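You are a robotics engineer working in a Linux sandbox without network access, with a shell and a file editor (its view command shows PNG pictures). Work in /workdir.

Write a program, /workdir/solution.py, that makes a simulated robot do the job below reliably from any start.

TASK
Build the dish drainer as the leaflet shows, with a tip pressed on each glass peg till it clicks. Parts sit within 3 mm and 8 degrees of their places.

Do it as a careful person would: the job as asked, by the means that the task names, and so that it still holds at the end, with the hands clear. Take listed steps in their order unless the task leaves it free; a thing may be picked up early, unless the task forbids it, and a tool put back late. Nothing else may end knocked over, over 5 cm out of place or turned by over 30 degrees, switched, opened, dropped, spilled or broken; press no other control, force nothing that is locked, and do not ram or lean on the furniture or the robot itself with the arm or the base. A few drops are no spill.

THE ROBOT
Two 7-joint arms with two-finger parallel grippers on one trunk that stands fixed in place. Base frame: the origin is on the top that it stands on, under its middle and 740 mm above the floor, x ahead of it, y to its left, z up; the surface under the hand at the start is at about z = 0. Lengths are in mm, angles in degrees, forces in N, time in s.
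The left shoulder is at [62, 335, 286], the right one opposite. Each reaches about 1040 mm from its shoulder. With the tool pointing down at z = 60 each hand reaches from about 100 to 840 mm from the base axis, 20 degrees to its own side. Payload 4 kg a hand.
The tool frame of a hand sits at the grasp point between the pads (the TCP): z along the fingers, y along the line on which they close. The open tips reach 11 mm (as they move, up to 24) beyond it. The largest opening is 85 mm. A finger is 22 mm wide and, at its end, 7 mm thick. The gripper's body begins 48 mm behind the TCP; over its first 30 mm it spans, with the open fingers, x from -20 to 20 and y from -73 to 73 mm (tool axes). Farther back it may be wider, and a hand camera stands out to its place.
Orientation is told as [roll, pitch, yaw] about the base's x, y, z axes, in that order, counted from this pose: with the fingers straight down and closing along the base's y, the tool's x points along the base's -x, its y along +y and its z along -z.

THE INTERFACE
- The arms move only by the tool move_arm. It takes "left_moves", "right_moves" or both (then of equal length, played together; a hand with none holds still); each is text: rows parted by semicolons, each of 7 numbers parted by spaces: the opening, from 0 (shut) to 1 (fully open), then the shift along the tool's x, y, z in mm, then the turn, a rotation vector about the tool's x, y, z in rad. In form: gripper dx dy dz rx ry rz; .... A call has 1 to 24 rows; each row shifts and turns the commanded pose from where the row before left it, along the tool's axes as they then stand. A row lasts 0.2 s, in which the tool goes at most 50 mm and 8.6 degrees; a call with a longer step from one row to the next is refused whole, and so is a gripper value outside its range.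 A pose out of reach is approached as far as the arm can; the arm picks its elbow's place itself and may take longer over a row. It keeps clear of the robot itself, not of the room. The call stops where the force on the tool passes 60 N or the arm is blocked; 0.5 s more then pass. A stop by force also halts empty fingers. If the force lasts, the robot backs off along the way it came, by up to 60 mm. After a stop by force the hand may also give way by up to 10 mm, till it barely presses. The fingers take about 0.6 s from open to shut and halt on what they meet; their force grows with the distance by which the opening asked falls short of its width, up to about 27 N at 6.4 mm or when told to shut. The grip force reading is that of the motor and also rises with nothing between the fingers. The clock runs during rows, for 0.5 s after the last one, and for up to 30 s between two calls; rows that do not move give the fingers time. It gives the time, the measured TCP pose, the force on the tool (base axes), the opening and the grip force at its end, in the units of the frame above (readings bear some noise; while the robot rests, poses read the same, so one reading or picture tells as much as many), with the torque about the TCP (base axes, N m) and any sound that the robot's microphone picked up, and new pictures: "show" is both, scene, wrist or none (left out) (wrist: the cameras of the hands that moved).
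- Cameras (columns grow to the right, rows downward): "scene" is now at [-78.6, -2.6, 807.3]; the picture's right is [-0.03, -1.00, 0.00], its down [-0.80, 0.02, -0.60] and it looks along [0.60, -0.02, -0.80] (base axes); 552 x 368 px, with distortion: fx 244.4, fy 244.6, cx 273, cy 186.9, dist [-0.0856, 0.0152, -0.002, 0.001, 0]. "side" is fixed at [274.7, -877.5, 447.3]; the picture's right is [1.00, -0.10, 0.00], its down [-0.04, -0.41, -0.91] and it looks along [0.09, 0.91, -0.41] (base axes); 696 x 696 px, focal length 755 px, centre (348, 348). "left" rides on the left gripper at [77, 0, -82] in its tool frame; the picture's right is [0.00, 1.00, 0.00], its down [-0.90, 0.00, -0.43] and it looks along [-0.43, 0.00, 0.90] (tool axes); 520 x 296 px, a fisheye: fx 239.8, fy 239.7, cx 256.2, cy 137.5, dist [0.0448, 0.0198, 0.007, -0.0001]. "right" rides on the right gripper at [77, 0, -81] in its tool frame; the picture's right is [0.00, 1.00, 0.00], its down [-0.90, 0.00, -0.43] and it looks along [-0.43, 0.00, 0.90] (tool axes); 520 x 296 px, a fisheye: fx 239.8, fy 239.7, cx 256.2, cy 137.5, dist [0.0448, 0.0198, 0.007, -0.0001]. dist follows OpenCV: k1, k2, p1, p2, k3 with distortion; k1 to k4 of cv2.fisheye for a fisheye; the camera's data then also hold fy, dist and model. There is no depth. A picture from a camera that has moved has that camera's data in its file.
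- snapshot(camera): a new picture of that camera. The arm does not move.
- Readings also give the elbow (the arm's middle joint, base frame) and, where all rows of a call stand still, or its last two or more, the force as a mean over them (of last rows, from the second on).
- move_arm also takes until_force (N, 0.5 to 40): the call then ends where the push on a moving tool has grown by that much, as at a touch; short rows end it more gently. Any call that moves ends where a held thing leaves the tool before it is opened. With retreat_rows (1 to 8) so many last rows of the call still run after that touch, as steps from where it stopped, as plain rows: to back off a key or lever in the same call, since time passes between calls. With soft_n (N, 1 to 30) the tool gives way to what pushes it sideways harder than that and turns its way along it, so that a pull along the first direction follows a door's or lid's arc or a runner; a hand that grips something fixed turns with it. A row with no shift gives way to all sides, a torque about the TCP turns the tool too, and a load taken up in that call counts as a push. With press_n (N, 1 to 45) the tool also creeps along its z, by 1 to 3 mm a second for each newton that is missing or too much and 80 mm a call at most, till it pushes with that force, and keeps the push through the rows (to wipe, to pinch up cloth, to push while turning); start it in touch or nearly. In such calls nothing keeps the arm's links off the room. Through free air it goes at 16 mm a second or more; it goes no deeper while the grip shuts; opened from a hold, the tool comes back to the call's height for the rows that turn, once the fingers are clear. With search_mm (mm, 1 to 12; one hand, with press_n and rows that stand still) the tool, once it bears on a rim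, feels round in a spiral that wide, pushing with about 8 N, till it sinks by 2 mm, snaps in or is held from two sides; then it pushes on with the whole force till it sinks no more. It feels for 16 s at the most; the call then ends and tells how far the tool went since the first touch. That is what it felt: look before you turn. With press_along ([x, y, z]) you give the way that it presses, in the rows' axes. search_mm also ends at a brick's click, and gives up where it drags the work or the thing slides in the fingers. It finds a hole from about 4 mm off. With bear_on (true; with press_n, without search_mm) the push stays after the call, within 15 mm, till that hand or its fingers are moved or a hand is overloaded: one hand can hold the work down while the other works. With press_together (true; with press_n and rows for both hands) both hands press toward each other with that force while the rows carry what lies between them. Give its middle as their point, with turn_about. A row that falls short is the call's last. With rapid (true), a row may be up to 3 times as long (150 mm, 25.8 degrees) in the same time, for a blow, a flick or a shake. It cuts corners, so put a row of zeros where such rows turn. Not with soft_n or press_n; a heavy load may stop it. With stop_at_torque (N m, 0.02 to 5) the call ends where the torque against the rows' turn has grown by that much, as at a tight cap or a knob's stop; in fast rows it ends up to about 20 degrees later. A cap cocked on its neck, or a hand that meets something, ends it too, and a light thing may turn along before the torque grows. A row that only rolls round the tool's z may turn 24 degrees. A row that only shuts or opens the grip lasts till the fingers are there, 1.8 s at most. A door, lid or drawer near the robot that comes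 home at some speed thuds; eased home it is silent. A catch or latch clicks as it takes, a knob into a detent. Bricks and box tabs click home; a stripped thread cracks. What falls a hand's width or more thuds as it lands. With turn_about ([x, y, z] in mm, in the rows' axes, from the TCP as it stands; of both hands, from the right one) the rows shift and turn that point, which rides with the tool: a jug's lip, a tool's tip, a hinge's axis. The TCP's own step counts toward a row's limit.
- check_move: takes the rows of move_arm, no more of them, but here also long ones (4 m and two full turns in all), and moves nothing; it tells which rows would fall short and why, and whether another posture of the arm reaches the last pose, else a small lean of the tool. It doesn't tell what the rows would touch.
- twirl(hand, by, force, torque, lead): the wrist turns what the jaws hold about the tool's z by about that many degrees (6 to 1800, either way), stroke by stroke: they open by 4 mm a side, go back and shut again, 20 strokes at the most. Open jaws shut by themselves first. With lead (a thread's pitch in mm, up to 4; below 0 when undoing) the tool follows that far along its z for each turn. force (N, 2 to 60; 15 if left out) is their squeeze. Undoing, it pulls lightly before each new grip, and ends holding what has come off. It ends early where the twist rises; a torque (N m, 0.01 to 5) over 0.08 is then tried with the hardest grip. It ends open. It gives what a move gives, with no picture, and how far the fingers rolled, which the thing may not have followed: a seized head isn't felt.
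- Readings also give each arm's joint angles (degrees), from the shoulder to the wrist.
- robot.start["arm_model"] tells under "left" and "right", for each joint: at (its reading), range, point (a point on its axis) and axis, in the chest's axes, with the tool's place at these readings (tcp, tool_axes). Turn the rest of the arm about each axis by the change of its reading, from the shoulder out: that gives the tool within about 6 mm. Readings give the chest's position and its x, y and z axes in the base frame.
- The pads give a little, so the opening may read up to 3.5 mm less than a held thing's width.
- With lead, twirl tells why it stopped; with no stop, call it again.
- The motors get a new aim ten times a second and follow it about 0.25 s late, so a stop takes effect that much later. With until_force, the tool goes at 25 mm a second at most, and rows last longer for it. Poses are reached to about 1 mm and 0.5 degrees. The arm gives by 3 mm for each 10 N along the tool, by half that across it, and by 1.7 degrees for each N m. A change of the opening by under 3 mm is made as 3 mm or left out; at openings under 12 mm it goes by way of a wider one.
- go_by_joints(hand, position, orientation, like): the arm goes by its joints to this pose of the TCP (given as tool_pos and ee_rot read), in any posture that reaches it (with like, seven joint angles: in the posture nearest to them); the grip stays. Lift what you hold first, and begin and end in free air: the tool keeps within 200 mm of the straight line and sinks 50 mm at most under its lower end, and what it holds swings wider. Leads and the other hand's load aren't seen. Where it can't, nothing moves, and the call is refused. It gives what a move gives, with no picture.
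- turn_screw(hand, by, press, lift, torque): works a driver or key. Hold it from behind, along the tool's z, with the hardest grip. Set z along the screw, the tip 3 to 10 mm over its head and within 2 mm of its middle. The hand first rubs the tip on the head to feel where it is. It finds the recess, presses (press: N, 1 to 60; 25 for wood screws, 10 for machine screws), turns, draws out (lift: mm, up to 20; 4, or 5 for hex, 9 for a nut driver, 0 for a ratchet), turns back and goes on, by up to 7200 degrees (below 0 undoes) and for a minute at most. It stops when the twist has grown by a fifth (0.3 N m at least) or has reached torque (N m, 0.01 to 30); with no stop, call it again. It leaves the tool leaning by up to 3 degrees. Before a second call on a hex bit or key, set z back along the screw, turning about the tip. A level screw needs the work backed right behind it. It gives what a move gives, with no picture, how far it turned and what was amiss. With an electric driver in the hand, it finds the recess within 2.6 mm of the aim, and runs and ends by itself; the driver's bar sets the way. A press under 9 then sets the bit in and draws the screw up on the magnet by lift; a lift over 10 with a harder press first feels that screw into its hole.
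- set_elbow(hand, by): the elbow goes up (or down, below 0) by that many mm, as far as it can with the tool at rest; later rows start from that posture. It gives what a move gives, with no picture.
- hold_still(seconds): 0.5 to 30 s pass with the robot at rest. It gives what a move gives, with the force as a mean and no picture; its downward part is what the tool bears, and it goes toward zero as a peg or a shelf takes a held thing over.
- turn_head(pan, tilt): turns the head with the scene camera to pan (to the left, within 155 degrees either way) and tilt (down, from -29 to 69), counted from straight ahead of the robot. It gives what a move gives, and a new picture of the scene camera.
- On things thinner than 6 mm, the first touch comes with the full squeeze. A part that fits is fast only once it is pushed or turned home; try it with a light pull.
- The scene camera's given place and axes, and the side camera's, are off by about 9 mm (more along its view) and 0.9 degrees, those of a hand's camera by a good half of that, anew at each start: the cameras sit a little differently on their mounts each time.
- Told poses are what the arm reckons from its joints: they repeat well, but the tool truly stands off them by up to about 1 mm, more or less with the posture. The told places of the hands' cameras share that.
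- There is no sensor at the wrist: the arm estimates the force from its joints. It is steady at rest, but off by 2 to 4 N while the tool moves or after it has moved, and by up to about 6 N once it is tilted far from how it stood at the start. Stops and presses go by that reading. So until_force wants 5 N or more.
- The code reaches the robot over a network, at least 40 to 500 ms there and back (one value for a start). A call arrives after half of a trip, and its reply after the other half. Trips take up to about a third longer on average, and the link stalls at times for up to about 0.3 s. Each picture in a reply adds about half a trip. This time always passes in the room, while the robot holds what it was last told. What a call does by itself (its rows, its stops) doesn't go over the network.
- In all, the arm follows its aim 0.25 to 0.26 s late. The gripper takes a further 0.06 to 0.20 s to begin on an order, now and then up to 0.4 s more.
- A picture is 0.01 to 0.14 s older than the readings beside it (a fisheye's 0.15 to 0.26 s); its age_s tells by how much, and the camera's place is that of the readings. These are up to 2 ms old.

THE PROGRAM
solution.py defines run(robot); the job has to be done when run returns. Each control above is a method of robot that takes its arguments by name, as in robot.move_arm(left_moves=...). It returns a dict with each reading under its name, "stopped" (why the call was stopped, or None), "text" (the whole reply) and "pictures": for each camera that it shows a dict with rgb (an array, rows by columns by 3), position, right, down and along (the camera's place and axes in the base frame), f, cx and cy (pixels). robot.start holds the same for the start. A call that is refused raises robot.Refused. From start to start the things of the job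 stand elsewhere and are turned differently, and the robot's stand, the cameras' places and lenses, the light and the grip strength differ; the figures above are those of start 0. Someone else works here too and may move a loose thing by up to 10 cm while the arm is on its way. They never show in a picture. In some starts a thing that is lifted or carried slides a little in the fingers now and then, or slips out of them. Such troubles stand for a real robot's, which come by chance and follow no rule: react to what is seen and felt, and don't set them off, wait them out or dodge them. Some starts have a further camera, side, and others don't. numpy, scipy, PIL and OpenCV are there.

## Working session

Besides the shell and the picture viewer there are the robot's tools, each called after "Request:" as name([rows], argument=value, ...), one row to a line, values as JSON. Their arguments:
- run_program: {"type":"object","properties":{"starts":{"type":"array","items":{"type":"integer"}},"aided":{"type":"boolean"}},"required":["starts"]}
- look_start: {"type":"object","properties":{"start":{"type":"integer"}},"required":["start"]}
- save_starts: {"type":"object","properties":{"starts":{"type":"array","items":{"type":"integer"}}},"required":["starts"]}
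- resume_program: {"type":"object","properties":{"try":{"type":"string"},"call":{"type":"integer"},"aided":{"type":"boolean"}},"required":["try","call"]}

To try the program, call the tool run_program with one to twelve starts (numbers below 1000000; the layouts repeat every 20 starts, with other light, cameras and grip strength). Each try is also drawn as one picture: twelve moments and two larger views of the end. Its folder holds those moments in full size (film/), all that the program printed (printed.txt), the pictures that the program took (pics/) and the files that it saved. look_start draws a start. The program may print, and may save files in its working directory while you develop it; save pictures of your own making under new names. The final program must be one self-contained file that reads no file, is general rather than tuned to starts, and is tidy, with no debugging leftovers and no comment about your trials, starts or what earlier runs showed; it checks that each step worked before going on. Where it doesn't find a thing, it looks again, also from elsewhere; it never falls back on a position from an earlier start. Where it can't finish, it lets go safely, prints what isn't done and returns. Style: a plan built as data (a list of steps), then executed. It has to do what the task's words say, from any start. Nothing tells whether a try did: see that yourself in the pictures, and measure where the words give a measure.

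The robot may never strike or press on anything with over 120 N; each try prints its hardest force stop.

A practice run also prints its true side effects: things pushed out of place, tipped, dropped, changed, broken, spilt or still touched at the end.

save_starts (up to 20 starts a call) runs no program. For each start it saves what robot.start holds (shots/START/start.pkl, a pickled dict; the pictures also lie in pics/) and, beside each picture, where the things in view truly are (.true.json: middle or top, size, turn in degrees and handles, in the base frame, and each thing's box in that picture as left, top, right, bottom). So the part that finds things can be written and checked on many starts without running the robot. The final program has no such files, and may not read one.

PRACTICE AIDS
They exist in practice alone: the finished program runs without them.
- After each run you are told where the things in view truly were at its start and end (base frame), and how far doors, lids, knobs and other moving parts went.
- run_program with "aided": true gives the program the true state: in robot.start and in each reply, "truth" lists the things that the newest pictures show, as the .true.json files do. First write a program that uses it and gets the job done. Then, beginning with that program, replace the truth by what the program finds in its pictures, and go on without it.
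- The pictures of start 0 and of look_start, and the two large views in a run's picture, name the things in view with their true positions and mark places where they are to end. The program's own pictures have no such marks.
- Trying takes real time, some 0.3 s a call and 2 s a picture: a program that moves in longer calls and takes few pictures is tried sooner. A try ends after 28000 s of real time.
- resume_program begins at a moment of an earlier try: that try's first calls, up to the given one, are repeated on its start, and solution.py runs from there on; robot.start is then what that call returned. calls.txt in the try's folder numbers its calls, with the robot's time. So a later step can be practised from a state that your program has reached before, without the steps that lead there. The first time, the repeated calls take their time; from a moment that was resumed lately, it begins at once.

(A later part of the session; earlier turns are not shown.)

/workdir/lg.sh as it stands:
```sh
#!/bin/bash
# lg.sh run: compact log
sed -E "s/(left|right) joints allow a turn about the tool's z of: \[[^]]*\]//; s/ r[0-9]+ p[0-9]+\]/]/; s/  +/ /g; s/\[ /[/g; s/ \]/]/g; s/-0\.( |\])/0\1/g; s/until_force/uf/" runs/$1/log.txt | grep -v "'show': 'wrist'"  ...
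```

Request:
run_program(starts=[40,41,42,43,44,45,46,47,48,49,54,56], aided=true)

```text
start 40: the program ran to its end; ended at 1501 s after 656 calls; force stops 0; side effects: none; picture: runs/015_start40/film.png
truly, at the start (base frame, mm): bamboo rail middle [180.0, 143.0, 11.0], turned 85.0 degrees; bamboo rail middle [292.0, 308.0, 22.0], turned -90.0 degrees; plate hoop middle [415.0, 392.0, 60.0], turned -90.0 degrees; plate hoop middle [415.0, 358.0, 60.0], turned -90.0 degrees; plate hoop middle [415.0, 324.0, 60.0], turned -90.0 degrees; plate hoop middle [415.0, 290.0, 60.0], turned -90.0 degrees; plate hoop middle [415.0, 256.0, 60.0], turned -90.0 degrees; plate hoop middle [415.0, 222.0, 60.0], turned -90.0 degrees; glass peg middle [463.0, -190.0, 60.0], turned -90.0 degrees; glass peg middle [463.0, -237.0, 60.0], turned -90.0 degrees; glass peg middle [463.0, -284.0, 60.0], turned -90.0 degrees; glass peg middle [463.0, -331.0, 60.0], turned -90.0 degrees; glass peg middle [463.0, -378.0, 60.0], turned -90.0 degrees; cutlery pot middle [372.0, -249.0, 50.0], turned -94.0 degrees; pot divider middle [358.0, -335.0, 58.0], turned -90.0 degrees; peg tip middle [239.0, -427.0, 8.0], turned 2.0 degrees
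truly, at the end (base frame, mm): bamboo rail middle [406.0, 52.0, 32.0], turned 90.0 degrees; bamboo rail middle [306.0, 52.0, 32.0], turned -90.0 degrees; plate hoop middle [355.0, 131.0, 70.0], turned -90.0 degrees; plate hoop middle [355.0, 97.0, 70.0], turned -90.0 degrees; plate hoop middle [355.0, 67.0, 70.0], turned -90.0 degrees; plate hoop middle [356.0, 36.0, 70.0], turned -90.0 degrees; plate hoop middle [356.0, 7.0, 70.0], turned -90.0 degrees; plate hoop middle [356.0, -24.0, 70.0], turned -90.0 degrees; glass peg middle [464.0, 138.0, 70.0], turned -31.0 degrees; glass peg middle [464.0, 74.0, 70.0], turned -59.0 degrees; glass peg middle [464.0, 10.0, 70.0], turned -60.0 degrees; glass peg middle [464.0, -54.0, 70.0], turned -60.0 degrees; glass peg middle [464.0, -118.0, 70.0], turned -60.0 degrees; cutlery pot middle [356.0, -102.0, 60.0], turned -90.0 degrees; pot divider middle [356.0, -101.0, 72.0], turned -89.0 degrees; peg tip middle [464.0, -118.0, 119.0], turned 43.0 degrees
The dish drainer is built.

start 41: the program ran to its end; ended at 1769 s after 806 calls; force stops 0; side effects: none; picture: runs/015_start41/film.png
truly, at the start (base frame, mm): bamboo rail middle [156.0, 157.0, 17.0], turned -59.0 degrees; bamboo rail middle [292.0, 258.0, 22.0], turned -90.0 degrees; plate hoop middle [415.0, 342.0, 60.0], turned -90.0 degrees; plate hoop middle [415.0, 308.0, 60.0], turned -90.0 degrees; plate hoop middle [415.0, 274.0, 60.0], turned -90.0 degrees; plate hoop middle [415.0, 240.0, 60.0], turned -90.0 degrees; plate hoop middle [415.0, 206.0, 60.0], turned -90.0 degrees; plate hoop middle [415.0, 172.0, 60.0], turned -90.0 degrees; glass peg middle [463.0, -240.0, 60.0], turned -90.0 degrees; glass peg middle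 [463.0, -287.0, 60.0], turned -90.0 degrees; glass peg middle [463.0, -334.0, 60.0], turned -90.0 degrees; glass peg middle [463.0, -381.0, 60.0], turned -90.0 degrees; glass peg middle [463.0, -428.0, 60.0], turned -90.0 degrees; cutlery pot middle [396.0, -291.0, 50.0], turned -5.0 degrees; pot divider middle [358.0, -385.0, 58.0], turned -90.0 degrees; peg tip middle [237.0, -10.0, 21.0], turned 53.0 degrees
truly, at the end (base frame, mm): bamboo rail middle [306.0, 3.0, 32.0], turned -90.0 degrees; bamboo rail middle [406.0, 2.0, 32.0], turned -90.0 degrees; plate hoop middle [355.0, 81.0, 70.0], turned -90.0 degrees; plate hoop middle [355.0, 47.0, 70.0], turned -90.0 degrees; plate hoop middle [356.0, 18.0, 70.0], turned -90.0 degrees; plate hoop middle [356.0, -12.0, 70.0], turned -90.0 degrees; plate hoop middle [355.0, -46.0, 70.0], turned -90.0 degrees; plate hoop middle [356.0, -75.0, 70.0], turned -90.0 degrees; glass peg middle [464.0, 88.0, 70.0], turned -90.0 degrees; glass peg middle [464.0, 24.0, 70.0], turned -90.0 degrees; glass peg middle [464.0, -40.0, 70.0], turned -90.0 degrees; glass peg middle [464.0, -104.0, 70.0], turned -90.0 degrees; glass peg middle [464.0, -168.0, 70.0], turned -30.0 degrees; cutlery pot middle [356.0, -152.0, 60.0], turned -90.0 degrees; pot divider middle [357.0, -153.0, 72.0], turned -90.0 degrees; peg tip middle [464.0, 88.0, 119.0], turned -7.0 degrees
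tip 5: no hand gets at a peg tip
tip 5: no hand gets at a peg tip
tip 5: no hand gets at a peg tip
tip 5: no hand gets at a peg tip
The dish drainer is built.

start 42: the program ran to its end; ended at 2052 s after 840 calls; force stops 0; side effects: none; picture: runs/015_start42/film.png
truly, at the start (base frame, mm): bamboo rail middle [100.0, 199.0, 18.0], turned -12.0 degrees; bamboo rail middle [242.0, 308.0, 22.0], turned -90.0 degrees; plate hoop middle [365.0, 392.0, 60.0], turned -90.0 degrees; plate hoop middle [365.0, 357.0, 60.0], turned -90.0 degrees; plate hoop middle [365.0, 323.0, 60.0], turned -90.0 degrees; plate hoop middle [365.0, 289.0, 60.0], turned -90.0 degrees; plate hoop middle [365.0, 255.0, 60.0], turned -90.0 degrees; plate hoop middle [365.0, 221.0, 60.0], turned -90.0 degrees; glass peg middle [413.0, -190.0, 60.0], turned -90.0 degrees; glass peg middle [413.0, -237.0, 60.0], turned -90.0 degrees; glass peg middle [413.0, -284.0, 60.0], turned -90.0 degrees; glass peg middle [413.0, -331.0, 60.0], turned -90.0 degrees; glass peg middle [413.0, -378.0, 60.0], turned -90.0 degrees; cutlery pot middle [295.0, -221.0, 50.0], turned 177.0 degrees; pot divider middle [308.0, -335.0, 58.0], turned -90.0 degrees; peg tip middle [192.0, -14.0, 21.0], turned 65.0 degrees
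truly, at the end (base frame, mm): bamboo rail middle [255.0, 52.0, 32.0], turned -90.0 degrees; bamboo rail middle [355.0, 51.0, 32.0], turned -90.0 degrees; plate hoop middle [305.0, 98.0, 70.0], turned -91.0 degrees; plate hoop middle [305.0, 67.0, 70.0], turned -91.0 degrees; plate hoop middle [304.0, 36.0, 70.0], turned -91.0 degrees; plate hoop middle [304.0, 5.0, 70.0], turned -91.0 degrees; plate hoop middle [304.0, -26.0, 70.0], turned -91.0 degrees; plate hoop middle [353.0, 169.0, 33.0], turned -82.0 degrees; glass peg middle [413.0, 136.0, 70.0], turned 11.0 degrees; glass peg middle [413.0, 72.0, 70.0], turned -60.0 degrees; glass peg middle [413.0, 8.0, 70.0], turned -60.0 degrees; glass peg middle [412.0, -56.0, 70.0], turned -59.0 degrees; glass peg middle [412.0, -120.0, 70.0], turned -56.0 degrees; cutlery pot middle [304.0, -103.0, 60.0], turned 90.0 degrees; pot divider middle [304.0, -104.0, 72.0], turned -90.0 degrees; peg tip middle [413.0, 72.0, 119.0], turned 66.0 degrees
tip 5: the fingers missed the peg tip
rail 1: the bamboo rail slipped out of the right hand
rail 1: the bamboo rail slipped out of the right hand
hoop 1: the plate hoop slipped out of the right hand
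hoop 6: no hand gets at a plate hoop
hoop 6: no hand gets at a plate hoop
hoop 6: no hand gets at a plate hoop
hoop 6: no hand gets at a plate hoop
hoop 6: no hand gets at a plate hoop
hoop 6: no hand gets at a plate hoop
hoop 6: no hand gets at a plate hoop
hoop 6: no hand gets at a plate hoop
hoop 6: no hand gets at a plate hoop
hoop 6: no hand gets at a plate hoop
hoop 6: no hand gets at a plate hoop
hoop 6: no hand gets at a plate hoop
hoop 6: no hand gets at a plate hoop
hoop 6: no hand gets at a plate hoop
hoop 6: no hand gets at a plate hoop
hoop 6: no hand gets at a plate hoop
Not done: hoop 6

start 43: the program ran to its end; ended at 1183 s after 542 calls; force stops 0; side effects: none; picture: runs/015_start43/film.png
truly, at the start (base frame, mm): bamboo rail middle [153.0, 609.0, 11.0], turned -76.0 degrees; bamboo rail middle [296.0, 571.0, 22.0], turned -109.0 degrees; plate hoop middle [415.0, 642.0, 60.0], turned -90.0 degrees; plate hoop middle [415.0, 607.0, 60.0], turned -90.0 degrees; plate hoop middle [415.0, 573.0, 60.0], turned -90.0 degrees; plate hoop middle [415.0, 539.0, 60.0], turned -90.0 degrees; plate hoop middle [415.0, 505.0, 60.0], turned -90.0 degrees; plate hoop middle [415.0, 471.0, 60.0], turned -90.0 degrees; glass peg middle [463.0, 60.0, 60.0], turned -90.0 degrees; glass peg middle [463.0, 13.0, 60.0], turned -90.0 degrees; glass peg middle [463.0, -34.0, 60.0], turned -90.0 degrees; glass peg middle [463.0, -81.0, 60.0], turned -90.0 degrees; glass peg middle [463.0, -128.0, 60.0], turned -90.0 degrees; cutlery pot middle [369.0, -9.0, 50.0], turned 92.0 degrees; pot divider middle [358.0, -85.0, 58.0], turned -90.0 degrees; peg tip middle [227.0, -86.0, 21.0], turned -97.0 degrees
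truly, at the end (base frame, mm): bamboo rail middle [306.0, 302.0, 32.0], turned 90.0 degrees; bamboo rail middle [406.0, 302.0, 32.0], turned -90.0 degrees; plate hoop middle [356.0, 381.0, 70.0], turned -90.0 degrees; plate hoop middle [356.0, 349.0, 70.0], turned -90.0 degrees; plate hoop middle [356.0, 318.0, 70.0], turned -90.0 degrees; plate hoop middle [355.0, 286.0, 70.0], turned -90.0 degrees; plate hoop middle [355.0, 255.0, 70.0], turned -90.0 degrees; plate hoop middle [355.0, 224.0, 70.0], turned -90.0 degrees; glass peg middle [464.0, 388.0, 70.0], turned -32.0 degrees; glass peg middle [464.0, 324.0, 70.0], turned -60.0 degrees; glass peg middle [464.0, 260.0, 70.0], turned -63.0 degrees; glass peg middle [464.0, 196.0, 70.0], turned -30.0 degrees; glass peg middle [464.0, 132.0, 70.0], turned -60.0 degrees; cutlery pot middle [355.0, 147.0, 60.0], turned 90.0 degrees; pot divider middle [355.0, 147.0, 72.0], turned -90.0 degrees; peg tip middle [464.0, 196.0, 119.0], turned -7.0 degrees
The dish drainer is built.

start 44: the program ran to its end; ended at 1172 s after 576 calls; force stops 0; side effects: none; picture: runs/015_start44/film.png
truly, at the start (base frame, mm): bamboo rail middle [153.0, 235.0, 18.0], turned 171.0 degrees; bamboo rail middle [292.0, 358.0, 22.0], turned -90.0 degrees; plate hoop middle [415.0, 441.0, 60.0], turned -90.0 degrees; plate hoop middle [415.0, 407.0, 60.0], turned -90.0 degrees; plate hoop middle [415.0, 373.0, 60.0], turned -90.0 degrees; plate hoop middle [415.0, 339.0, 60.0], turned -90.0 degrees; plate hoop middle [415.0, 305.0, 60.0], turned -90.0 degrees; plate hoop middle [415.0, 271.0, 60.0], turned -90.0 degrees; glass peg middle [463.0, -140.0, 60.0], turned -90.0 degrees; glass peg middle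 [463.0, -187.0, 60.0], turned -90.0 degrees; glass peg middle [463.0, -234.0, 60.0], turned -90.0 degrees; glass peg middle [463.0, -281.0, 60.0], turned -90.0 degrees; glass peg middle [463.0, -328.0, 60.0], turned -90.0 degrees; cutlery pot middle [358.0, -175.0, 50.0], turned -90.0 degrees; pot divider middle [358.0, -285.0, 58.0], turned -90.0 degrees; peg tip middle [157.0, -240.0, 10.0], turned -157.0 degrees
truly, at the end (base frame, mm): bamboo rail middle [304.0, 102.0, 32.0], turned 89.0 degrees; bamboo rail middle [404.0, 100.0, 32.0], turned -91.0 degrees; plate hoop middle [355.0, 178.0, 70.0], turned -92.0 degrees; plate hoop middle [354.0, 148.0, 70.0], turned -91.0 degrees; plate hoop middle [354.0, 117.0, 70.0], turned -91.0 degrees; plate hoop middle [353.0, 84.0, 70.0], turned -91.0 degrees; plate hoop middle [353.0, 55.0, 70.0], turned -91.0 degrees; plate hoop middle [352.0, 22.0, 70.0], turned -91.0 degrees; glass peg middle [464.0, 184.0, 70.0], turned -62.0 degrees; glass peg middle [463.0, 121.0, 70.0], turned -93.0 degrees; glass peg middle [461.0, 57.0, 70.0], turned -57.0 degrees; glass peg middle [460.0, -7.0, 70.0], turned -97.0 degrees; glass peg middle [459.0, -71.0, 70.0], turned -35.0 degrees; cutlery pot middle [352.0, -54.0, 60.0], turned -91.0 degrees; pot divider middle [352.0, -54.0, 72.0], turned -91.0 degrees; peg tip middle [460.0, -7.0, 119.0], turned -104.0 degrees
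tip 5: the left arm has no free way to its goal
tip 5: the left arm has no free way to its goal
tip 5: the left arm has no free way to its goal
The dish drainer is built.

start 45: the program ran to its end; ended at 2256 s after 854 calls; force stops 0; side effects: none; picture: runs/015_start45/film.png
truly, at the start (base frame, mm): bamboo rail middle [141.0, 185.0, 18.0], turned 166.0 degrees; bamboo rail middle [292.0, 258.0, 22.0], turned -90.0 degrees; plate hoop middle [415.0, 342.0, 60.0], turned -90.0 degrees; plate hoop middle [415.0, 308.0, 60.0], turned -90.0 degrees; plate hoop middle [415.0, 274.0, 60.0], turned -90.0 degrees; plate hoop middle [415.0, 240.0, 60.0], turned -90.0 degrees; plate hoop middle [415.0, 206.0, 60.0], turned -90.0 degrees; plate hoop middle [415.0, 172.0, 60.0], turned -90.0 degrees; glass peg middle [463.0, -240.0, 60.0], turned -90.0 degrees; glass peg middle [463.0, -287.0, 60.0], turned -90.0 degrees; glass peg middle [463.0, -334.0, 60.0], turned -90.0 degrees; glass peg middle [463.0, -381.0, 60.0], turned -90.0 degrees; glass peg middle [463.0, -428.0, 60.0], turned -90.0 degrees; cutlery pot middle [358.0, -275.0, 50.0], turned -90.0 degrees; pot divider middle [358.0, -385.0, 58.0], turned -90.0 degrees; peg tip middle [199.0, -97.0, 8.0], turned -90.0 degrees
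truly, at the end (base frame, mm): bamboo rail middle [140.0, 185.0, 18.0], turned 166.0 degrees; bamboo rail middle [406.0, 3.0, 32.0], turned -90.0 degrees; plate hoop middle [415.0, 341.0, 60.0], turned -90.0 degrees; plate hoop middle [415.0, 307.0, 60.0], turned -90.0 degrees; plate hoop middle [415.0, 273.0, 60.0], turned -90.0 degrees; plate hoop middle [415.0, 239.0, 60.0], turned -90.0 degrees; plate hoop middle [415.0, 205.0, 60.0], turned -90.0 degrees; plate hoop middle [415.0, 171.0, 60.0], turned -90.0 degrees; glass peg middle [464.0, 88.0, 70.0], turned -1.0 degrees; glass peg middle [464.0, 24.0, 70.0], turned -90.0 degrees; glass peg middle [464.0, -40.0, 70.0], turned -87.0 degrees; glass peg middle [464.0, -104.0, 70.0], turned -90.0 degrees; glass peg middle [464.0, -168.0, 70.0], turned -30.0 degrees; cutlery pot middle [358.0, -275.0, 50.0], turned -90.0 degrees; pot divider middle [358.0, -385.0, 58.0], turned -90.0 degrees; peg tip middle [375.0, -30.0, 29.0], turned -51.0 degrees
tip 3: no hand gets at a peg tip
tip 3: no hand gets at a peg tip
tip 3: no hand gets at a peg tip
tip 3: no hand gets at a peg tip
tip 3: go_by_joints was refused: it found no way there; nothing moved
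tip 3: go_by_joints was refused: it found no way there; nothing moved
tip 4: go_by_joints was refused: it found no way there; nothing moved
tip 4: go_by_joints was refused: it found no way there; nothing moved
tip 4: go_by_joints was refused: it found no way there; nothing moved
tip 4: go_by_joints was refused: it found no way there; nothing moved
tip 4: no hand gets at a peg tip
tip 4: go_by_joints was refused: it found no way there; nothing moved
tip 4: no hand gets at a peg tip
tip 4: go_by_joints was refused: it found no way there; nothing moved
tip 5: go_by_joints was refused: it found no way there; nothing moved
tip 5: go_by_joints was refused: it found no way there; nothing moved
tip 5: go_by_joints was refused: it found no way there; nothing moved
tip 5: no hand gets at a peg tip
tip 5: no hand gets at a peg tip
tip 5: no hand gets at a peg tip
TIME UP

start 46: the program ran to its end; ended at 2280 s after 929 calls; force stops 0; side effects: none; picture: runs/015_start46/film.png
truly, at the start (base frame, mm): bamboo rail middle [185.0, 303.0, 18.0], turned -117.0 degrees; bamboo rail middle [292.0, 358.0, 22.0], turned -90.0 degrees; plate hoop middle [415.0, 442.0, 60.0], turned -90.0 degrees; plate hoop middle [415.0, 408.0, 60.0], turned -90.0 degrees; plate hoop middle [415.0, 374.0, 60.0], turned -90.0 degrees; plate hoop middle [415.0, 340.0, 60.0], turned -90.0 degrees; plate hoop middle [415.0, 306.0, 60.0], turned -90.0 degrees; plate hoop middle [415.0, 272.0, 60.0], turned -90.0 degrees; glass peg middle [463.0, -140.0, 60.0], turned -90.0 degrees; glass peg middle [463.0, -187.0, 60.0], turned -90.0 degrees; glass peg middle [463.0, -234.0, 60.0], turned -90.0 degrees; glass peg middle [463.0, -281.0, 60.0], turned -90.0 degrees; glass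 peg middle [463.0, -328.0, 60.0], turned -90.0 degrees; cutlery pot middle [358.0, -175.0, 50.0], turned -90.0 degrees; pot divider middle [358.0, -285.0, 58.0], turned -90.0 degrees; peg tip middle [235.0, 96.0, 21.0], turned -32.0 degrees
truly, at the end (base frame, mm): bamboo rail middle [305.0, 102.0, 32.0], turned -90.0 degrees; bamboo rail middle [405.0, 102.0, 32.0], turned -90.0 degrees; plate hoop middle [355.0, 180.0, 70.0], turned -90.0 degrees; plate hoop middle [355.0, 150.0, 70.0], turned -90.0 degrees; plate hoop middle [355.0, 116.0, 70.0], turned -90.0 degrees; plate hoop middle [355.0, 85.0, 70.0], turned -90.0 degrees; plate hoop middle [355.0, 56.0, 70.0], turned -90.0 degrees; plate hoop middle [355.0, 25.0, 70.0], turned -90.0 degrees; glass peg middle [464.0, 188.0, 70.0], turned -1.0 degrees; glass peg middle [464.0, 124.0, 70.0], turned -89.0 degrees; glass peg middle [464.0, 60.0, 70.0], turned -90.0 degrees; glass peg middle [464.0, -4.0, 70.0], turned -60.0 degrees; glass peg middle [464.0, -68.0, 70.0], turned -60.0 degrees; cutlery pot middle [356.0, -53.0, 60.0], turned -90.0 degrees; pot divider middle [357.0, -53.0, 72.0], turned -90.0 degrees; peg tip middle [464.0, 188.0, 119.0], turned -62.0 degrees
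tip 4: the peg tip slipped out of the left hand
tip 4: no hand gets at a peg tip
tip 4: no hand gets at a peg tip
tip 5: no hand gets at a peg tip
tip 5: no hand gets at a peg tip
tip 5: no hand gets at a peg tip
tip 5: no hand gets at a peg tip
tip 5: no hand gets at a peg tip
tip 5: no hand gets at a peg tip
TIME UP

start 47: the program ran to its end; ended at 1614 s after 684 calls; force stops 0; side effects: none; picture: runs/015_start47/film.png
truly, at the start (base frame, mm): bamboo rail middle [196.0, 384.0, 22.0], turned -84.0 degrees; bamboo rail middle [247.0, 433.0, 22.0], turned -89.0 degrees; plate hoop middle [365.0, 442.0, 60.0], turned -90.0 degrees; plate hoop middle [365.0, 407.0, 60.0], turned -90.0 degrees; plate hoop middle [365.0, 373.0, 60.0], turned -90.0 degrees; plate hoop middle [365.0, 339.0, 60.0], turned -90.0 degrees; plate hoop middle [365.0, 305.0, 60.0], turned -90.0 degrees; plate hoop middle [365.0, 271.0, 60.0], turned -90.0 degrees; glass peg middle [413.0, -140.0, 60.0], turned -90.0 degrees; glass peg middle [413.0, -187.0, 60.0], turned -90.0 degrees; glass peg middle [413.0, -234.0, 60.0], turned -90.0 degrees; glass peg middle [413.0, -281.0, 60.0], turned -90.0 degrees; glass peg middle [413.0, -328.0, 60.0], turned -90.0 degrees; cutlery pot middle [239.0, -378.0, 47.0], turned -35.0 degrees; pot divider middle [308.0, -285.0, 58.0], turned -90.0 degrees; peg tip middle [104.0, 143.0, 10.0], turned -47.0 degrees
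truly, at the end (base frame, mm): bamboo rail middle [355.0, 102.0, 32.0], turned -90.0 degrees; bamboo rail middle [255.0, 102.0, 32.0], turned -90.0 degrees; plate hoop middle [305.0, 180.0, 70.0], turned -90.0 degrees; plate hoop middle [305.0, 147.0, 70.0], turned -90.0 degrees; plate hoop middle [305.0, 119.0, 70.0], turned -90.0 degrees; plate hoop middle [305.0, 86.0, 70.0], turned -90.0 degrees; plate hoop middle [305.0, 55.0, 70.0], turned -90.0 degrees; plate hoop middle [305.0, 24.0, 70.0], turned -90.0 degrees; glass peg middle [414.0, 187.0, 70.0], turned -91.0 degrees; glass peg middle [414.0, 123.0, 70.0], turned -89.0 degrees; glass peg middle [413.0, 59.0, 70.0], turned -90.0 degrees; glass peg middle [413.0, -5.0, 70.0], turned -88.0 degrees; glass peg middle [413.0, -69.0, 70.0], turned -90.0 degrees; cutlery pot middle [305.0, -53.0, 60.0], turned -90.0 degrees; pot divider middle [305.0, -53.0, 72.0], turned -91.0 degrees; peg tip middle [414.0, 123.0, 119.0], turned -108.0 degrees
tip 5: the fingers missed the peg tip
tip 5: the peg tip did not touch where it should
rail 1: the bamboo rail slipped out of the right hand
rail 1: the bamboo rail slipped out of the right hand
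The dish drainer is built.

start 48: the program ran to its end; ended at 1860 s after 772 calls; force stops 0; side effects: none; picture: runs/015_start48/film.png
truly, at the start (base frame, mm): bamboo rail middle [143.0, 153.0, 17.0], turned -140.0 degrees; bamboo rail middle [292.0, 258.0, 22.0], turned -90.0 degrees; plate hoop middle [415.0, 342.0, 60.0], turned -90.0 degrees; plate hoop middle [415.0, 308.0, 60.0], turned -90.0 degrees; plate hoop middle [415.0, 274.0, 60.0], turned -90.0 degrees; plate hoop middle [415.0, 240.0, 60.0], turned -90.0 degrees; plate hoop middle [415.0, 206.0, 60.0], turned -90.0 degrees; plate hoop middle [415.0, 172.0, 60.0], turned -90.0 degrees; glass peg middle [463.0, -240.0, 60.0], turned -90.0 degrees; glass peg middle [463.0, -287.0, 60.0], turned -90.0 degrees; glass peg middle [463.0, -334.0, 60.0], turned -90.0 degrees; glass peg middle [463.0, -381.0, 60.0], turned -90.0 degrees; glass peg middle [463.0, -428.0, 60.0], turned -90.0 degrees; cutlery pot middle [358.0, -275.0, 50.0], turned -90.0 degrees; pot divider middle [358.0, -385.0, 58.0], turned -90.0 degrees; peg tip middle [183.0, -59.0, 10.0], turned 176.0 degrees
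truly, at the end (base frame, mm): bamboo rail middle [306.0, 2.0, 32.0], turned -90.0 degrees; bamboo rail middle [406.0, 2.0, 32.0], turned -90.0 degrees; plate hoop middle [355.0, 81.0, 70.0], turned -90.0 degrees; plate hoop middle [356.0, 48.0, 70.0], turned -90.0 degrees; plate hoop middle [356.0, 16.0, 70.0], turned -90.0 degrees; plate hoop middle [355.0, -14.0, 70.0], turned -90.0 degrees; plate hoop middle [356.0, -43.0, 70.0], turned -90.0 degrees; plate hoop middle [356.0, -76.0, 70.0], turned -90.0 degrees; glass peg middle [464.0, 88.0, 70.0], turned -60.0 degrees; glass peg middle [464.0, 24.0, 70.0], turned -90.0 degrees; glass peg middle [464.0, -40.0, 70.0], turned -90.0 degrees; glass peg middle [464.0, -104.0, 70.0], turned -89.0 degrees; glass peg middle [464.0, -168.0, 70.0], turned -29.0 degrees; cutlery pot middle [356.0, -153.0, 60.0], turned -90.0 degrees; pot divider middle [355.0, -153.0, 72.0], turned -90.0 degrees; peg tip middle [464.0, 88.0, 119.0], turned 146.0 degrees
tip 2: things are not as they were last seen round the peg tip
hoop 1: things are not as they were last seen round the plate hoop
hoop 1: the plate hoop did not touch where it should
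hoop 1: the plate hoop did not touch where it should
hoop 2: things are not as they were last seen round the plate hoop
hoop 3: things are not as they were last seen round the plate hoop
hoop 3: the plate hoop did not touch where it should
hoop 3: things are not as they were last seen round the plate hoop
hoop 5: things are not as they were last seen round the plate hoop
hoop 6: things are not as they were last seen round the plate hoop
The dish drainer is built.

start 49: the program ran to its end; ended at 2354 s after 914 calls; force stops 0; side effects: none; picture: runs/015_start49/film.png
truly, at the start (base frame, mm): bamboo rail middle [220.0, 241.0, 22.0], turned 88.0 degrees; bamboo rail middle [317.0, 419.0, 22.0], turned 100.0 degrees; plate hoop middle [415.0, 492.0, 60.0], turned -90.0 degrees; plate hoop middle [415.0, 457.0, 60.0], turned -90.0 degrees; plate hoop middle [415.0, 423.0, 60.0], turned -90.0 degrees; plate hoop middle [415.0, 389.0, 60.0], turned -90.0 degrees; plate hoop middle [415.0, 355.0, 60.0], turned -90.0 degrees; plate hoop middle [415.0, 321.0, 60.0], turned -90.0 degrees; glass peg middle [463.0, -90.0, 60.0], turned -90.0 degrees; glass peg middle [463.0, -137.0, 60.0], turned -90.0 degrees; glass peg middle [463.0, -184.0, 60.0], turned -90.0 degrees; glass peg middle [463.0, -231.0, 60.0], turned -90.0 degrees; glass peg middle [463.0, -278.0, 60.0], turned -90.0 degrees; cutlery pot middle [381.0, -115.0, 50.0], turned 166.0 degrees; pot divider middle [358.0, -235.0, 58.0], turned -90.0 degrees; peg tip middle [218.0, -285.0, 21.0], turned -69.0 degrees
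truly, at the end (base frame, mm): bamboo rail middle [406.0, 152.0, 32.0], turned 90.0 degrees; bamboo rail middle [306.0, 152.0, 32.0], turned 90.0 degrees; plate hoop middle [356.0, 228.0, 70.0], turned -90.0 degrees; plate hoop middle [355.0, 198.0, 70.0], turned -90.0 degrees; plate hoop middle [356.0, 167.0, 70.0], turned -90.0 degrees; plate hoop middle [355.0, 136.0, 70.0], turned -91.0 degrees; plate hoop middle [356.0, 107.0, 70.0], turned -90.0 degrees; plate hoop middle [355.0, 76.0, 70.0], turned -90.0 degrees; glass peg middle [464.0, 237.0, 70.0], turned -34.0 degrees; glass peg middle [464.0, 174.0, 70.0], turned -62.0 degrees; glass peg middle [464.0, 110.0, 70.0], turned -17.0 degrees; glass peg middle [464.0, 46.0, 70.0], turned -61.0 degrees; glass peg middle [464.0, -18.0, 70.0], turned -32.0 degrees; cutlery pot middle [355.0, -2.0, 60.0], turned -90.0 degrees; pot divider middle [368.0, -159.0, 35.0], turned 94.0 degrees; peg tip middle [464.0, 46.0, 119.0], turned -9.0 degrees
tip 5: go_by_joints was refused: it found no way there; nothing moved
tip 5: go_by_joints was refused: it found no way there; nothing moved
tip 5: go_by_joints was refused: it found no way there; nothing moved
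tip 5: go_by_joints was refused: it found no way there; nothing moved
tip 5: no hand gets at a peg tip
tip 5: go_by_joints was refused: it found no way there; nothing moved
rail 2: the bamboo rail slipped out of the left hand
rail 2: the bamboo rail slipped out of the left hand
divider: the pot divider slipped out of the left hand
TIME UP

start 54: the program ran to its end; ended at 1397 s after 687 calls; force stops 0; side effects: none; picture: runs/015_start54/film.png
truly, at the start (base frame, mm): bamboo rail middle [154.0, 579.0, 17.0], turned -50.0 degrees; bamboo rail middle [299.0, 643.0, 22.0], turned 104.0 degrees; plate hoop middle [415.0, 642.0, 60.0], turned -90.0 degrees; plate hoop middle [415.0, 608.0, 60.0], turned -90.0 degrees; plate hoop middle [415.0, 574.0, 60.0], turned -90.0 degrees; plate hoop middle [415.0, 540.0, 60.0], turned -90.0 degrees; plate hoop middle [415.0, 506.0, 60.0], turned -90.0 degrees; plate hoop middle [415.0, 472.0, 60.0], turned -90.0 degrees; glass peg middle [463.0, 60.0, 60.0], turned -90.0 degrees; glass peg middle [463.0, 13.0, 60.0], turned -90.0 degrees; glass peg middle [463.0, -34.0, 60.0], turned -90.0 degrees; glass peg middle [463.0, -81.0, 60.0], turned -90.0 degrees; glass peg middle [463.0, -128.0, 60.0], turned -90.0 degrees; cutlery pot middle [387.0, 18.0, 50.0], turned 72.0 degrees; pot divider middle [358.0, -85.0, 58.0], turned -90.0 degrees; peg tip middle [174.0, 172.0, 10.0], turned 117.0 degrees
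truly, at the end (base frame, mm): bamboo rail middle [306.0, 302.0, 32.0], turned 90.0 degrees; bamboo rail middle [406.0, 302.0, 32.0], turned -90.0 degrees; plate hoop middle [355.0, 379.0, 70.0], turned -90.0 degrees; plate hoop middle [355.0, 347.0, 70.0], turned -90.0 degrees; plate hoop middle [355.0, 319.0, 70.0], turned -90.0 degrees; plate hoop middle [356.0, 285.0, 70.0], turned -90.0 degrees; plate hoop middle [355.0, 255.0, 70.0], turned -90.0 degrees; plate hoop middle [355.0, 224.0, 70.0], turned -90.0 degrees; glass peg middle [464.0, 388.0, 70.0], turned -31.0 degrees; glass peg middle [464.0, 324.0, 70.0], turned -30.0 degrees; glass peg middle [464.0, 260.0, 70.0], turned -60.0 degrees; glass peg middle [464.0, 196.0, 70.0], turned -31.0 degrees; glass peg middle [464.0, 132.0, 70.0], turned -60.0 degrees; cutlery pot middle [356.0, 147.0, 60.0], turned 90.0 degrees; pot divider middle [357.0, 147.0, 72.0], turned -90.0 degrees; peg tip middle [464.0, 388.0, 119.0], turned 146.0 degrees
tip 5: no hand gets at a peg tip
tip 5: no hand gets at a peg tip
The dish drainer is built.

start 56: the program ran to its end; ended at 2255 s after 1057 calls; force stops 0; side effects: none; picture: runs/015_start56/film.png
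truly, at the start (base frame, mm): bamboo rail middle [177.0, 187.0, 11.0], turned 98.0 degrees; bamboo rail middle [287.0, 462.0, 22.0], turned -82.0 degrees; plate hoop middle [415.0, 442.0, 60.0], turned -90.0 degrees; plate hoop middle [415.0, 408.0, 60.0], turned -90.0 degrees; plate hoop middle [415.0, 374.0, 60.0], turned -90.0 degrees; plate hoop middle [415.0, 340.0, 60.0], turned -90.0 degrees; plate hoop middle [415.0, 306.0, 60.0], turned -90.0 degrees; plate hoop middle [415.0, 272.0, 60.0], turned -90.0 degrees; glass peg middle [463.0, -140.0, 60.0], turned -90.0 degrees; glass peg middle [463.0, -187.0, 60.0], turned -90.0 degrees; glass peg middle [463.0, -234.0, 60.0], turned -90.0 degrees; glass peg middle [463.0, -281.0, 60.0], turned -90.0 degrees; glass peg middle [463.0, -328.0, 60.0], turned -90.0 degrees; cutlery pot middle [317.0, -185.0, 50.0], turned -1.0 degrees; pot divider middle [358.0, -285.0, 58.0], turned -90.0 degrees; peg tip middle [179.0, -150.0, 10.0], turned -153.0 degrees
truly, at the end (base frame, mm): bamboo rail middle [406.0, 102.0, 32.0], turned 90.0 degrees; bamboo rail middle [306.0, 102.0, 32.0], turned -90.0 degrees; plate hoop middle [356.0, 179.0, 70.0], turned -90.0 degrees; plate hoop middle [356.0, 148.0, 70.0], turned -90.0 degrees; plate hoop middle [356.0, 118.0, 70.0], turned -90.0 degrees; plate hoop middle [356.0, 86.0, 70.0], turned -90.0 degrees; plate hoop middle [356.0, 55.0, 70.0], turned -90.0 degrees; plate hoop middle [357.0, 26.0, 70.0], turned -90.0 degrees; glass peg middle [464.0, 188.0, 70.0], turned -60.0 degrees; glass peg middle [464.0, 124.0, 70.0], turned -30.0 degrees; glass peg middle [464.0, 60.0, 70.0], turned -60.0 degrees; glass peg middle [464.0, -4.0, 70.0], turned -90.0 degrees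; glass peg middle [464.0, -68.0, 70.0], turned -31.0 degrees; cutlery pot middle [356.0, -52.0, 60.0], turned 90.0 degrees; pot divider middle [355.0, -53.0, 72.0], turned -90.0 degrees; peg tip middle [464.0, -68.0, 119.0], turned 173.0 degrees
tip 5: go_by_joints was refused: it found no way there; nothing moved
tip 5: go_by_joints was refused: it found no way there; nothing moved
tip 5: go_by_joints was refused: it found no way there; nothing moved
tip 5: go_by_joints was refused: it found no way there; nothing moved
tip 5: go_by_joints was refused: it found no way there; nothing moved
tip 5: go_by_joints was refused: it found no way there; nothing moved
tip 5: the peg tip does not go in
tip 5: things are not as they were last seen round the peg tip
hoop 1: things are not as they were last seen round the plate hoop
tip 5: no hand gets at a peg tip
tip 5: go_by_joints was refused: it found no way there; nothing moved
tip 5: go_by_joints was refused: it found no way there; nothing moved
tip 5: go_by_joints was refused: it found no way there; nothing moved
tip 5: go_by_joints was refused: it found no way there; nothing moved
the plate hoop is not seen seated
TIME UP
```

```bash
cd /workdir; ./lg.sh 015_start41 220 | sed -n '/===== tip 5/,/===== rail 1/p' | grep -v " mv " | head -70
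```

```text
[594s c269] ===== tip 5
[596s c270] job 0.0s tip[190.8, -90.1, 8.5] tilt90 yaw-173 d230 L0.36 None
[596s c270] job 3.0s tip[190.8, -90.1, 8.5] tilt90 yaw-173 d230 L0.36 None
[596s c270] job 3.3s tip[190.8, -90.1, 8.5] tilt90 yaw-173 d230 L0.36 left g24 cost1.84 pick tilt0 cam-173 place tilt0 cam-90
[608s c274] view 52 (3.1s) -tip[190.7, -89.9, 8.4] tilt90 yaw-172 d167 L0.36; +tip[191.4, -89.8, 6.9] tilt88 yaw-172 d167 L0.46;
[618s c278] taken w 14.0 load [0.7 0. -0.1 0. -0.2 0.]
[618s c278] SET_DOWN [356. 5. 50.]
[626s c282] align 53 load [-2.2 -0.1 -0.3 0. -0.1 0] tool [-0.2 -0.5 -0.8] ok 0.92
[630s c283] ! move_arm stopped in row 18 (left hand): the force on the tool changed by as much as was asked; the commanded pose now lies on the row's line, as far along as the tool got
[644s c292] view 54 (1.6s) -tip[354.4, 1.1, 30.2] tilt90 yaw88 d192 L0.00; +tip[354.4, 1.1, 29.5] tilt90 yaw-92 d193 L0.24;
[653s c296] view 55 (4.0s) -tip[354.9, 1.7, 29.5] tilt90 yaw-91 d192 L0.24; +tip[355.5, 2.4, 28.5] tilt88 yaw-93 d192 L0.28;
[658s c297] job 0.0s tip[355.5, 2.4, 28.5] tilt88 yaw-93 d192 L0.28 None
[658s c297] job 0.7s tip[355.5, 2.4, 28.5] tilt88 yaw-93 d192 L0.28 None
[658s c297] PRINT tip 5: no hand gets at a peg tip
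[670s c302] view 56 (2.1s)
[673s c303] job 0.0s tip[353.3, 1.2, 28.6] tilt91 yaw-91 d193 L0.47 None
[673s c303] job 0.5s tip[353.3, 1.2, 28.6] tilt91 yaw-91 d193 L0.47 None
[673s c303] job 1.6s tip[353.3, 1.2, 28.6] tilt91 yaw-91 d193 L0.47 left g24 cost1.82 pick tilt1 cam-91 place tilt0 cam-90
[686s c308] view 57 (3.0s) -tip[354.5, 2.3, 28.2] tilt86 yaw-92 d168 L0.47; +tip[354.5, 2.2, 28.3] tilt86 yaw-92 d166 L0.39;
[696s c312] taken w 13.6 load [0.2 0. 0.4 0. 0.1 0.]
[696s c312] SET_DOWN [356. -25. 49.]
[701s c316] align 58 load [-0.9 0 0. 0. 0.1 0.] tool [0.2 0.4 -0.3] ok 0.96
[706s c317] ! move_arm stopped in row 17 (left hand): the force on the tool changed by as much as was asked; the commanded pose now lies on the row's line, as far along as the tool got
[719s c326] view 59 (1.5s) -tip[355.6, -29.3, 29.6] tilt90 yaw89 d191 L0.00; +tip[355.6, -28.3, 28.7] tilt86 yaw-91 d192 L0.11;
[728s c330] view 60 (2.7s)
[732s c331] job 0.0s tip[355.3, -29.0, 27.1] tilt91 yaw-91 d194 L0.39 None
[732s c331] job 0.1s tip[355.3, -29.0, 27.1] tilt91 yaw-91 d194 L0.39 None
[732s c331] PRINT tip 5: no hand gets at a peg tip
[742s c336] view 61 (5.4s)
[766s c344] view 62 (4.5s) -tip[355.8, -28.7, 28.8] tilt89 yaw-89 d191 L0.25; +tip[355.7, -28.8, 28.6] tilt89 yaw-89 d191 L0.41;
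[772s c345] job 0.1s tip[355.7, -28.8, 28.6] tilt89 yaw-89 d191 L0.41 None
[772s c345] job 0.6s tip[355.7, -28.8, 28.6] tilt89 yaw-89 d191 L0.41 None
[772s c345] job 1.4s tip[355.7, -28.8, 28.6] tilt89 yaw-89 d191 L0.41 right g25 cost1.74 pick tilt1 cam91 place tilt0 cam90
[783s c350] view 63 (1.7s)
[791s c354] taken w 14.0 load [-0.4 0. 0.2 0. 0. 0.]
[791s c354] SET_DOWN [356. 5. 50.]
[797s c358] align 64 load [-1.4 -0.1 0 0. 0.7 0] tool [-0.4 -0.8 0.3] ok 0.57
[801s c359] ! move_arm stopped in row 18 (right hand): the force on the tool changed by as much as was asked; the commanded pose now lies on the row's line, as far along as the tool got
[816s c368] FORGET tip[355.5, 3.0, 30.0] tilt90 yaw-90 dinf L0.00
[816s c368] view 65 (3.2s) -tip[355.5, 3.0, 30.0] tilt90 yaw-90 dinf L0.00; +tip[348.0, 4.6, 29.5] tilt90 yaw-90 d190 L0.21;
[833s c375] view 66 (4.1s) -tip[348.7, 4.6, 29.6] tilt90 yaw-90 d194 L0.21; +tip[348.6, 5.2, 28.5] tilt87 yaw-90 d194 L0.38;
[838s c376] job 0.0s tip[348.6, 5.2, 28.5] tilt87 yaw-90 d194 L0.38 None
[838s c376] job 0.6s tip[348.6, 5.2, 28.5] tilt87 yaw-90 d194 L0.38 None
[838s c376] PRINT tip 5: no hand gets at a peg tip
[847s c381] view 67 (4.1s) -tip[349.7, 5.3, 28.3] tilt91 yaw-88 d193 L0.00; +tip[348.3, 4.1, 30.2] tilt76 yaw-103 d191 L0.10;
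[860s c385] view 68 (3.0s)
[864s c386] job 0.0s tip[348.0, 4.5, 29.4] tilt92 yaw-91 d191 L0.52 None
[864s c386] job 0.6s tip[348.0, 4.5, 29.4] tilt92 yaw-91 d191 L0.52 None
[864s c386] job 2.4s tip[348.0, 4.5, 29.4] tilt92 yaw-91 d191 L0.52 left g24 cost1.83 pick tilt3 cam-91 place tilt0 cam-90
[878s c391] view 69 (5.2s) -tip[348.5, 4.9, 29.3] tilt87 yaw-90 d168 L0.52; +tip[348.5, 4.7, 29.6] tilt90 yaw-90 d168 L0.39;
[889s c395] taken w 14.0 load [0.3 0. -0.1 0. 0 0.]
[889s c395] SET_DOWN [356. -25. 49.]
[895s c399] align 70 load [-1. -0.1 0.5 0. 0. 0] tool [-0.1 -0.2 -0.7] ok 0.88
[900s c400] ! move_arm stopped in row 18 (left hand): the force on the tool changed by as much as was asked; the commanded pose now lies on the row's line, as far along as the tool got
[920s c411] FORGET tip[355.5, -26.6, 29.8] tilt90 yaw90 dinf L0.00
[920s c411] view 71 (9.7s) -tip[355.5, -26.6, 29.8] tilt90 yaw90 dinf L0.00; +tip[361.7, -28.6, 27.4] tilt90 yaw-91 d195 L0.13;
[942s c419] view 72 (3.2s)
[946s c420] job 0.0s tip[361.9, -27.6, 27.9] tilt91 yaw-90 d194 L0.43 None
[946s c420] job 0.1s tip[361.9, -27.6, 27.9] tilt91 yaw-90 d194 L0.43 None
[946s c420] PRINT tip 5: no hand gets at a peg tip
[955s c425] view 73 (2.5s) -tip[363.3, -26.4, 28.0] tilt90 yaw-90 d193 L0.00; +tip[363.0, -26.6, 28.3] tilt86 yaw-94 d191 L0.16;
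[966s c429] view 74 (2.7s)
[976s c433] view 75 (19.9s)
[983s c434] job 0.2s tip[361.0, -30.5, 27.1] tilt90 yaw-91 d195 L0.30 None
[983s c434] job 0.4s tip[361.0, -30.5, 27.1] tilt90 yaw-91 d195 L0.30 None
[983s c434] job 2.5s tip[361.0, -30.5, 27.1] tilt90 yaw-91 d195 L0.30 left g25 cost2.09 pick tilt0 cam89 place tilt0 cam90
[993s c439] view 76 (2.3s) -tip[361.7, -28.7, 28.0] tilt89 yaw-90 d168 L0.30; +tip[361.7, -28.7, 28.0] tilt89 yaw-90 d166 L0.35;
[1003s c443] taken w 13.6 load [-0.5 0. -0.1 0. -0.1 0.]
[1003s c443] SET_DOWN [356. 5. 50.]
[1008s c447] align 77 load [-1.3 -0.1 0 0. 1. 0] tool [0.4 0.6 -0.6] ok 0.73
```

```bash
cd /workdir && ./lg.sh 015_start45 220 | sed -n '/===== tip 1/,/===== rail 1/p' | grep -v " mv \|align" | head -90
```

```text
[390s c142] ===== tip 1
[402s c148] view 32 (2.1s) -tip[141.0, -26.1, 10.3] tilt0 yaw-0 d199 L0.04; +tip[140.9, -26.2, 10.3] tilt0 yaw-0 d199 L0.40;
[405s c149] job 0.0s tip[198.6, -96.5, 8.5] tilt90 yaw-180 d182 L0.26 None
[405s c149] job 0.4s tip[140.9, -26.2, 10.3] tilt0 yaw-0 d199 L0.40 right g0 cost0.81 pick tilt0 cam60 place tilt1 cam30
[414s c154] view 33 (1.8s) -tip[140.9, -26.1, 10.2] tilt0 yaw-0 d155 L0.40; +tip[140.9, -26.0, 10.2] tilt0 yaw-0 d155 L0.69;
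[424s c158] taken w 13.6 load [-0.2 0. 0.9 0. -0.1 0.]
[442s c167] gauge [-1.2 -0.1 1.8]
[462s c179] misfit tip 1 [37] [-3.3 1.] 1.0
[462s c179] ===== tip 2
[464s c180] job 0.0s tip[198.6, -96.5, 8.5] tilt90 yaw-180 d182 L0.26 None
[481s c187] view 38 (1.1s) -tip[200.2, -322.5, 10.4] tilt0 yaw-0 d194 L-0.01; +tip[200.2, -322.6, 10.4] tilt0 yaw-0 d194 L0.58;
[483s c188] job 0.0s tip[198.6, -96.5, 8.5] tilt90 yaw-180 d182 L0.26 None
[483s c188] job 0.3s tip[200.2, -322.6, 10.4] tilt0 yaw-0 d194 L0.58 None
[483s c188] job 0.7s tip[155.4, -374.8, 10.6] tilt0 yaw-0 d284 L0.26 left g6 cost1.89 pick tilt15 cam30 place tilt15 cam30
[501s c193] view 39 (2.5s)
[512s c197] taken w 14.0 load [-0.9 0. 1.1 0. -0.1 0.]
[530s c206] gauge [-1.8 0.1 2.6]
[548s c217] misfit tip 2 [43] [-1.5 0.3] 1.0
[548s c217] ===== tip 3
[550s c218] job 0.0s tip[198.6, -96.5, 8.5] tilt90 yaw-180 d182 L0.26 None
[550s c218] job 0.3s tip[202.4, -322.1, 10.2] tilt0 yaw-0 d194 L0.58 None
[550s c218] job 0.3s tip[200.0, -410.0, 10.4] tilt0 yaw0 d282 L0.27 None
[550s c218] job 1.1s tip[198.6, -96.5, 8.5] tilt90 yaw-180 d182 L0.26 None
[550s c218] job 0.9s tip[202.4, -322.1, 10.2] tilt0 yaw-0 d194 L0.58 None
[550s c218] job 3.4s tip[200.0, -410.0, 10.4] tilt0 yaw0 d282 L0.27 None
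[550s c218] job 1.2s tip[198.6, -96.5, 8.5] tilt90 yaw-180 d182 L0.26 None
[550s c218] PRINT tip 3: no hand gets at a peg tip
[569s c223] view 44 (1.5s) -tip[199.1, -96.0, 8.6] tilt90 yaw-181 d194 L0.00; +tip[199.1, -96.0, 8.6] tilt90 yaw-181 d194 L0.10;
[579s c227] view 45 (2.1s)
[582s c228] job 0.0s tip[196.7, -96.9, 8.4] tilt90 yaw-181 d192 L0.28 None
[596s c233] view 46 (1.8s) -tip[203.1, -322.2, 10.4] tilt0 yaw-0 d195 L0.00; +tip[203.1, -322.2, 10.4] tilt0 yaw-0 d196 L0.25;
[599s c234] job 0.0s tip[196.7, -96.9, 8.4] tilt90 yaw-181 d192 L0.28 None
[599s c234] job 0.4s tip[203.1, -322.2, 10.4] tilt0 yaw-0 d196 L0.25 None
[608s c238] view 47 (4.0s) -tip[202.0, -408.3, 10.5] tilt0 yaw-0 d193 L0.14; +tip[202.0, -408.3, 10.5] tilt0 yaw-0 d196 L0.17;
[631s c246] view 48 (1.9s) -tip[200.7, -415.4, 10.5] tilt0 yaw0 d179 L0.17; +tip[200.8, -415.4, 10.5] tilt0 yaw0 d179 L0.23;
[640s c250] view 49 (2.3s) -tip[197.6, -415.8, 10.4] tilt0 yaw0 d177 L0.23; +tip[197.6, -415.8, 10.5] tilt0 yaw-0 d176 L0.47;
[643s c251] job 0.0s tip[196.7, -96.9, 8.4] tilt90 yaw-181 d192 L0.28 None
[643s c251] job 0.4s tip[203.9, -322.0, 10.4] tilt0 yaw-0 d196 L0.25 None
[643s c251] job 1.8s tip[197.6, -415.8, 10.5] tilt0 yaw-0 d176 L0.47 None
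[643s c251] job 0.9s tip[196.7, -96.9, 8.4] tilt90 yaw-181 d192 L0.28 None
[643s c251] job 0.9s tip[203.9, -322.0, 10.4] tilt0 yaw-0 d196 L0.25 None
[643s c251] job 5.7s tip[197.6, -415.8, 10.5] tilt0 yaw-0 d176 L0.47 None
[643s c251] job 1.1s tip[196.7, -96.9, 8.4] tilt90 yaw-181 d192 L0.28 left g25 cost2.73 pick tilt0 cam-1 place tilt0 cam-0
[672s c259] view 50 (1.2s) -tip[200.0, -95.4, 8.4] tilt90 yaw-180 d170 L0.28; +tip[200.0, -95.4, 8.4] tilt90 yaw-180 d171 L0.36;
[682s c263] taken w 13.6 load [2.1 0. 0.7 0. -0.2 0.]
[682s c263] SET_DOWN [327. 3. 49.]
[692s c268] ! move_arm stopped in row 11 (left hand): the force on the tool changed by as much as was asked; the commanded pose now lies on the row's line, as far along as the tool got
[707s c277] view 52 (2.8s)
[711s c278] job 0.0s tip[323.3, 2.4, 26.9] tilt90 yaw-180 d194 L0.26 None
[711s c278] job 0.4s tip[203.9, -322.0, 10.4] tilt0 yaw-0 d196 L0.25 None
[711s c278] job 2.0s tip[197.6, -415.8, 10.5] tilt0 yaw-0 d176 L0.47 None
[711s c278] job 0.1s tip[323.3, 2.4, 26.9] tilt90 yaw-180 d194 L0.26 None
[711s c278] job 1.0s tip[203.9, -322.0, 10.4] tilt0 yaw-0 d196 L0.25 None
[711s c278] job 6.1s tip[197.6, -415.8, 10.5] tilt0 yaw-0 d176 L0.47 None
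[711s c278] PRINT tip 3: no hand gets at a peg tip
[732s c283] view 53 (2.6s)
[742s c287] view 54 (2.1s)
[745s c288] job 0.0s tip[321.2, 3.6, 26.9] tilt90 yaw-179 d196 L0.36 None
[759s c292] view 55 (1.9s) -tip[199.1, -320.5, 10.3] tilt0 yaw-0 d193 L0.00; +tip[199.2, -320.4, 10.3] tilt0 yaw-0 d195 L0.23;
[768s c296] view 56 (2.0s) -tip[201.1, -321.8, 10.4] tilt0 yaw-0 d195 L0.23; +tip[201.1, -321.9, 10.4] tilt0 yaw-0 d198 L0.41;
[772s c297] job 0.1s tip[321.2, 3.6, 26.9] tilt90 yaw-179 d196 L0.36 None
[772s c297] job 1.2s tip[201.1, -321.9, 10.4] tilt0 yaw-0 d198 L0.41 None
[787s c301] view 57 (0.7s) -tip[198.2, -412.8, 10.5] tilt0 yaw-0 d195 L0.00; +tip[198.1, -412.8, 10.5] tilt0 yaw-0 d195 L0.52;
[789s c302] job 0.0s tip[321.2, 3.6, 26.9] tilt90 yaw-179 d196 L0.36 None
[789s c302] job 0.4s tip[201.1, -321.9, 10.4] tilt0 yaw-0 d198 L0.41 None
[789s c302] job 1.3s tip[198.1, -412.8, 10.5] tilt0 yaw-0 d195 L0.52 None
[789s c302] job 0.1s tip[321.2, 3.6, 26.9] tilt90 yaw-179 d196 L0.36 None
[789s c302] job 1.0s tip[201.1, -321.9, 10.4] tilt0 yaw-0 d198 L0.41 None
[789s c302] job 4.5s tip[198.1, -412.8, 10.5] tilt0 yaw-0 d195 L0.52 None
[789s c302] job 0.7s tip[321.2, 3.6, 26.9] tilt90 yaw-179 d196 L0.36 left g25 cost2.09 pick tilt0 cam1 place tilt0 cam-0
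[810s c307] view 58 (4.1s)
[822s c311] taken w 14.0 load [-0.2 0. -0.1 0. 0. 0.]
[822s c311] SET_DOWN [357. -27. 49.]
[833s c316] ! move_arm stopped in row 19 (left hand): the force on the tool changed by as much as was asked; the commanded pose now lies on the row's line, as far along as the tool got
[852s c325] view 60 (2.8s) -tip[357.3, -28.0, 28.9] tilt90 yaw-180 d195 L0.00; +tip[358.3, -27.2, 27.7] tilt86 yaw-176 d195 L0.11;
[862s c329] view 61 (4.1s)
[866s c330] job 0.0s tip[357.9, -28.3, 27.5] tilt90 yaw-179 d197 L0.34 None
[866s c330] job 0.6s tip[201.1, -321.9, 10.4] tilt0 yaw-0 d198 L0.41 None
[866s c330] job 1.5s tip[198.1, -412.8, 10.5] tilt0 yaw-0 d195 L0.52 None
[866s c330] job 0.5s tip[357.9, -28.3, 27.5] tilt90 yaw-179 d197 L0.34 None
[866s c330] job 0.8s tip[201.1, -321.9, 10.4] tilt0 yaw-0 d198 L0.41 None
[866s c330] job 5.7s tip[198.1, -412.8, 10.5] tilt0 yaw-0 d195 L0.52 None
[866s c330] PRINT tip 3: no hand gets at a peg tip
[885s c335] view 62 (3.5s)
[907s c342] view 63 (1.4s)
[910s c343] job 0.0s tip[355.6, -28.1, 24.5] tilt88 yaw-179 d184 L0.38 None
[928s c350] view 64 (2.5s) -tip[197.2, -412.4, 10.5] tilt0 yaw-0 d203 L0.00; +tip[197.2, -412.4, 10.5] tilt0 yaw-0 d203 L0.36;
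[932s c351] job 0.0s tip[355.6, -28.1, 24.5] tilt88 yaw-179 d184 L0.38 None
[932s c351] job 0.6s tip[199.8, -323.3, 10.4] tilt0 yaw-0 d193 L0.58 None
[932s c351] job 2.1s tip[197.2, -412.4, 10.5] tilt0 yaw-0 d203 L0.36 None
```

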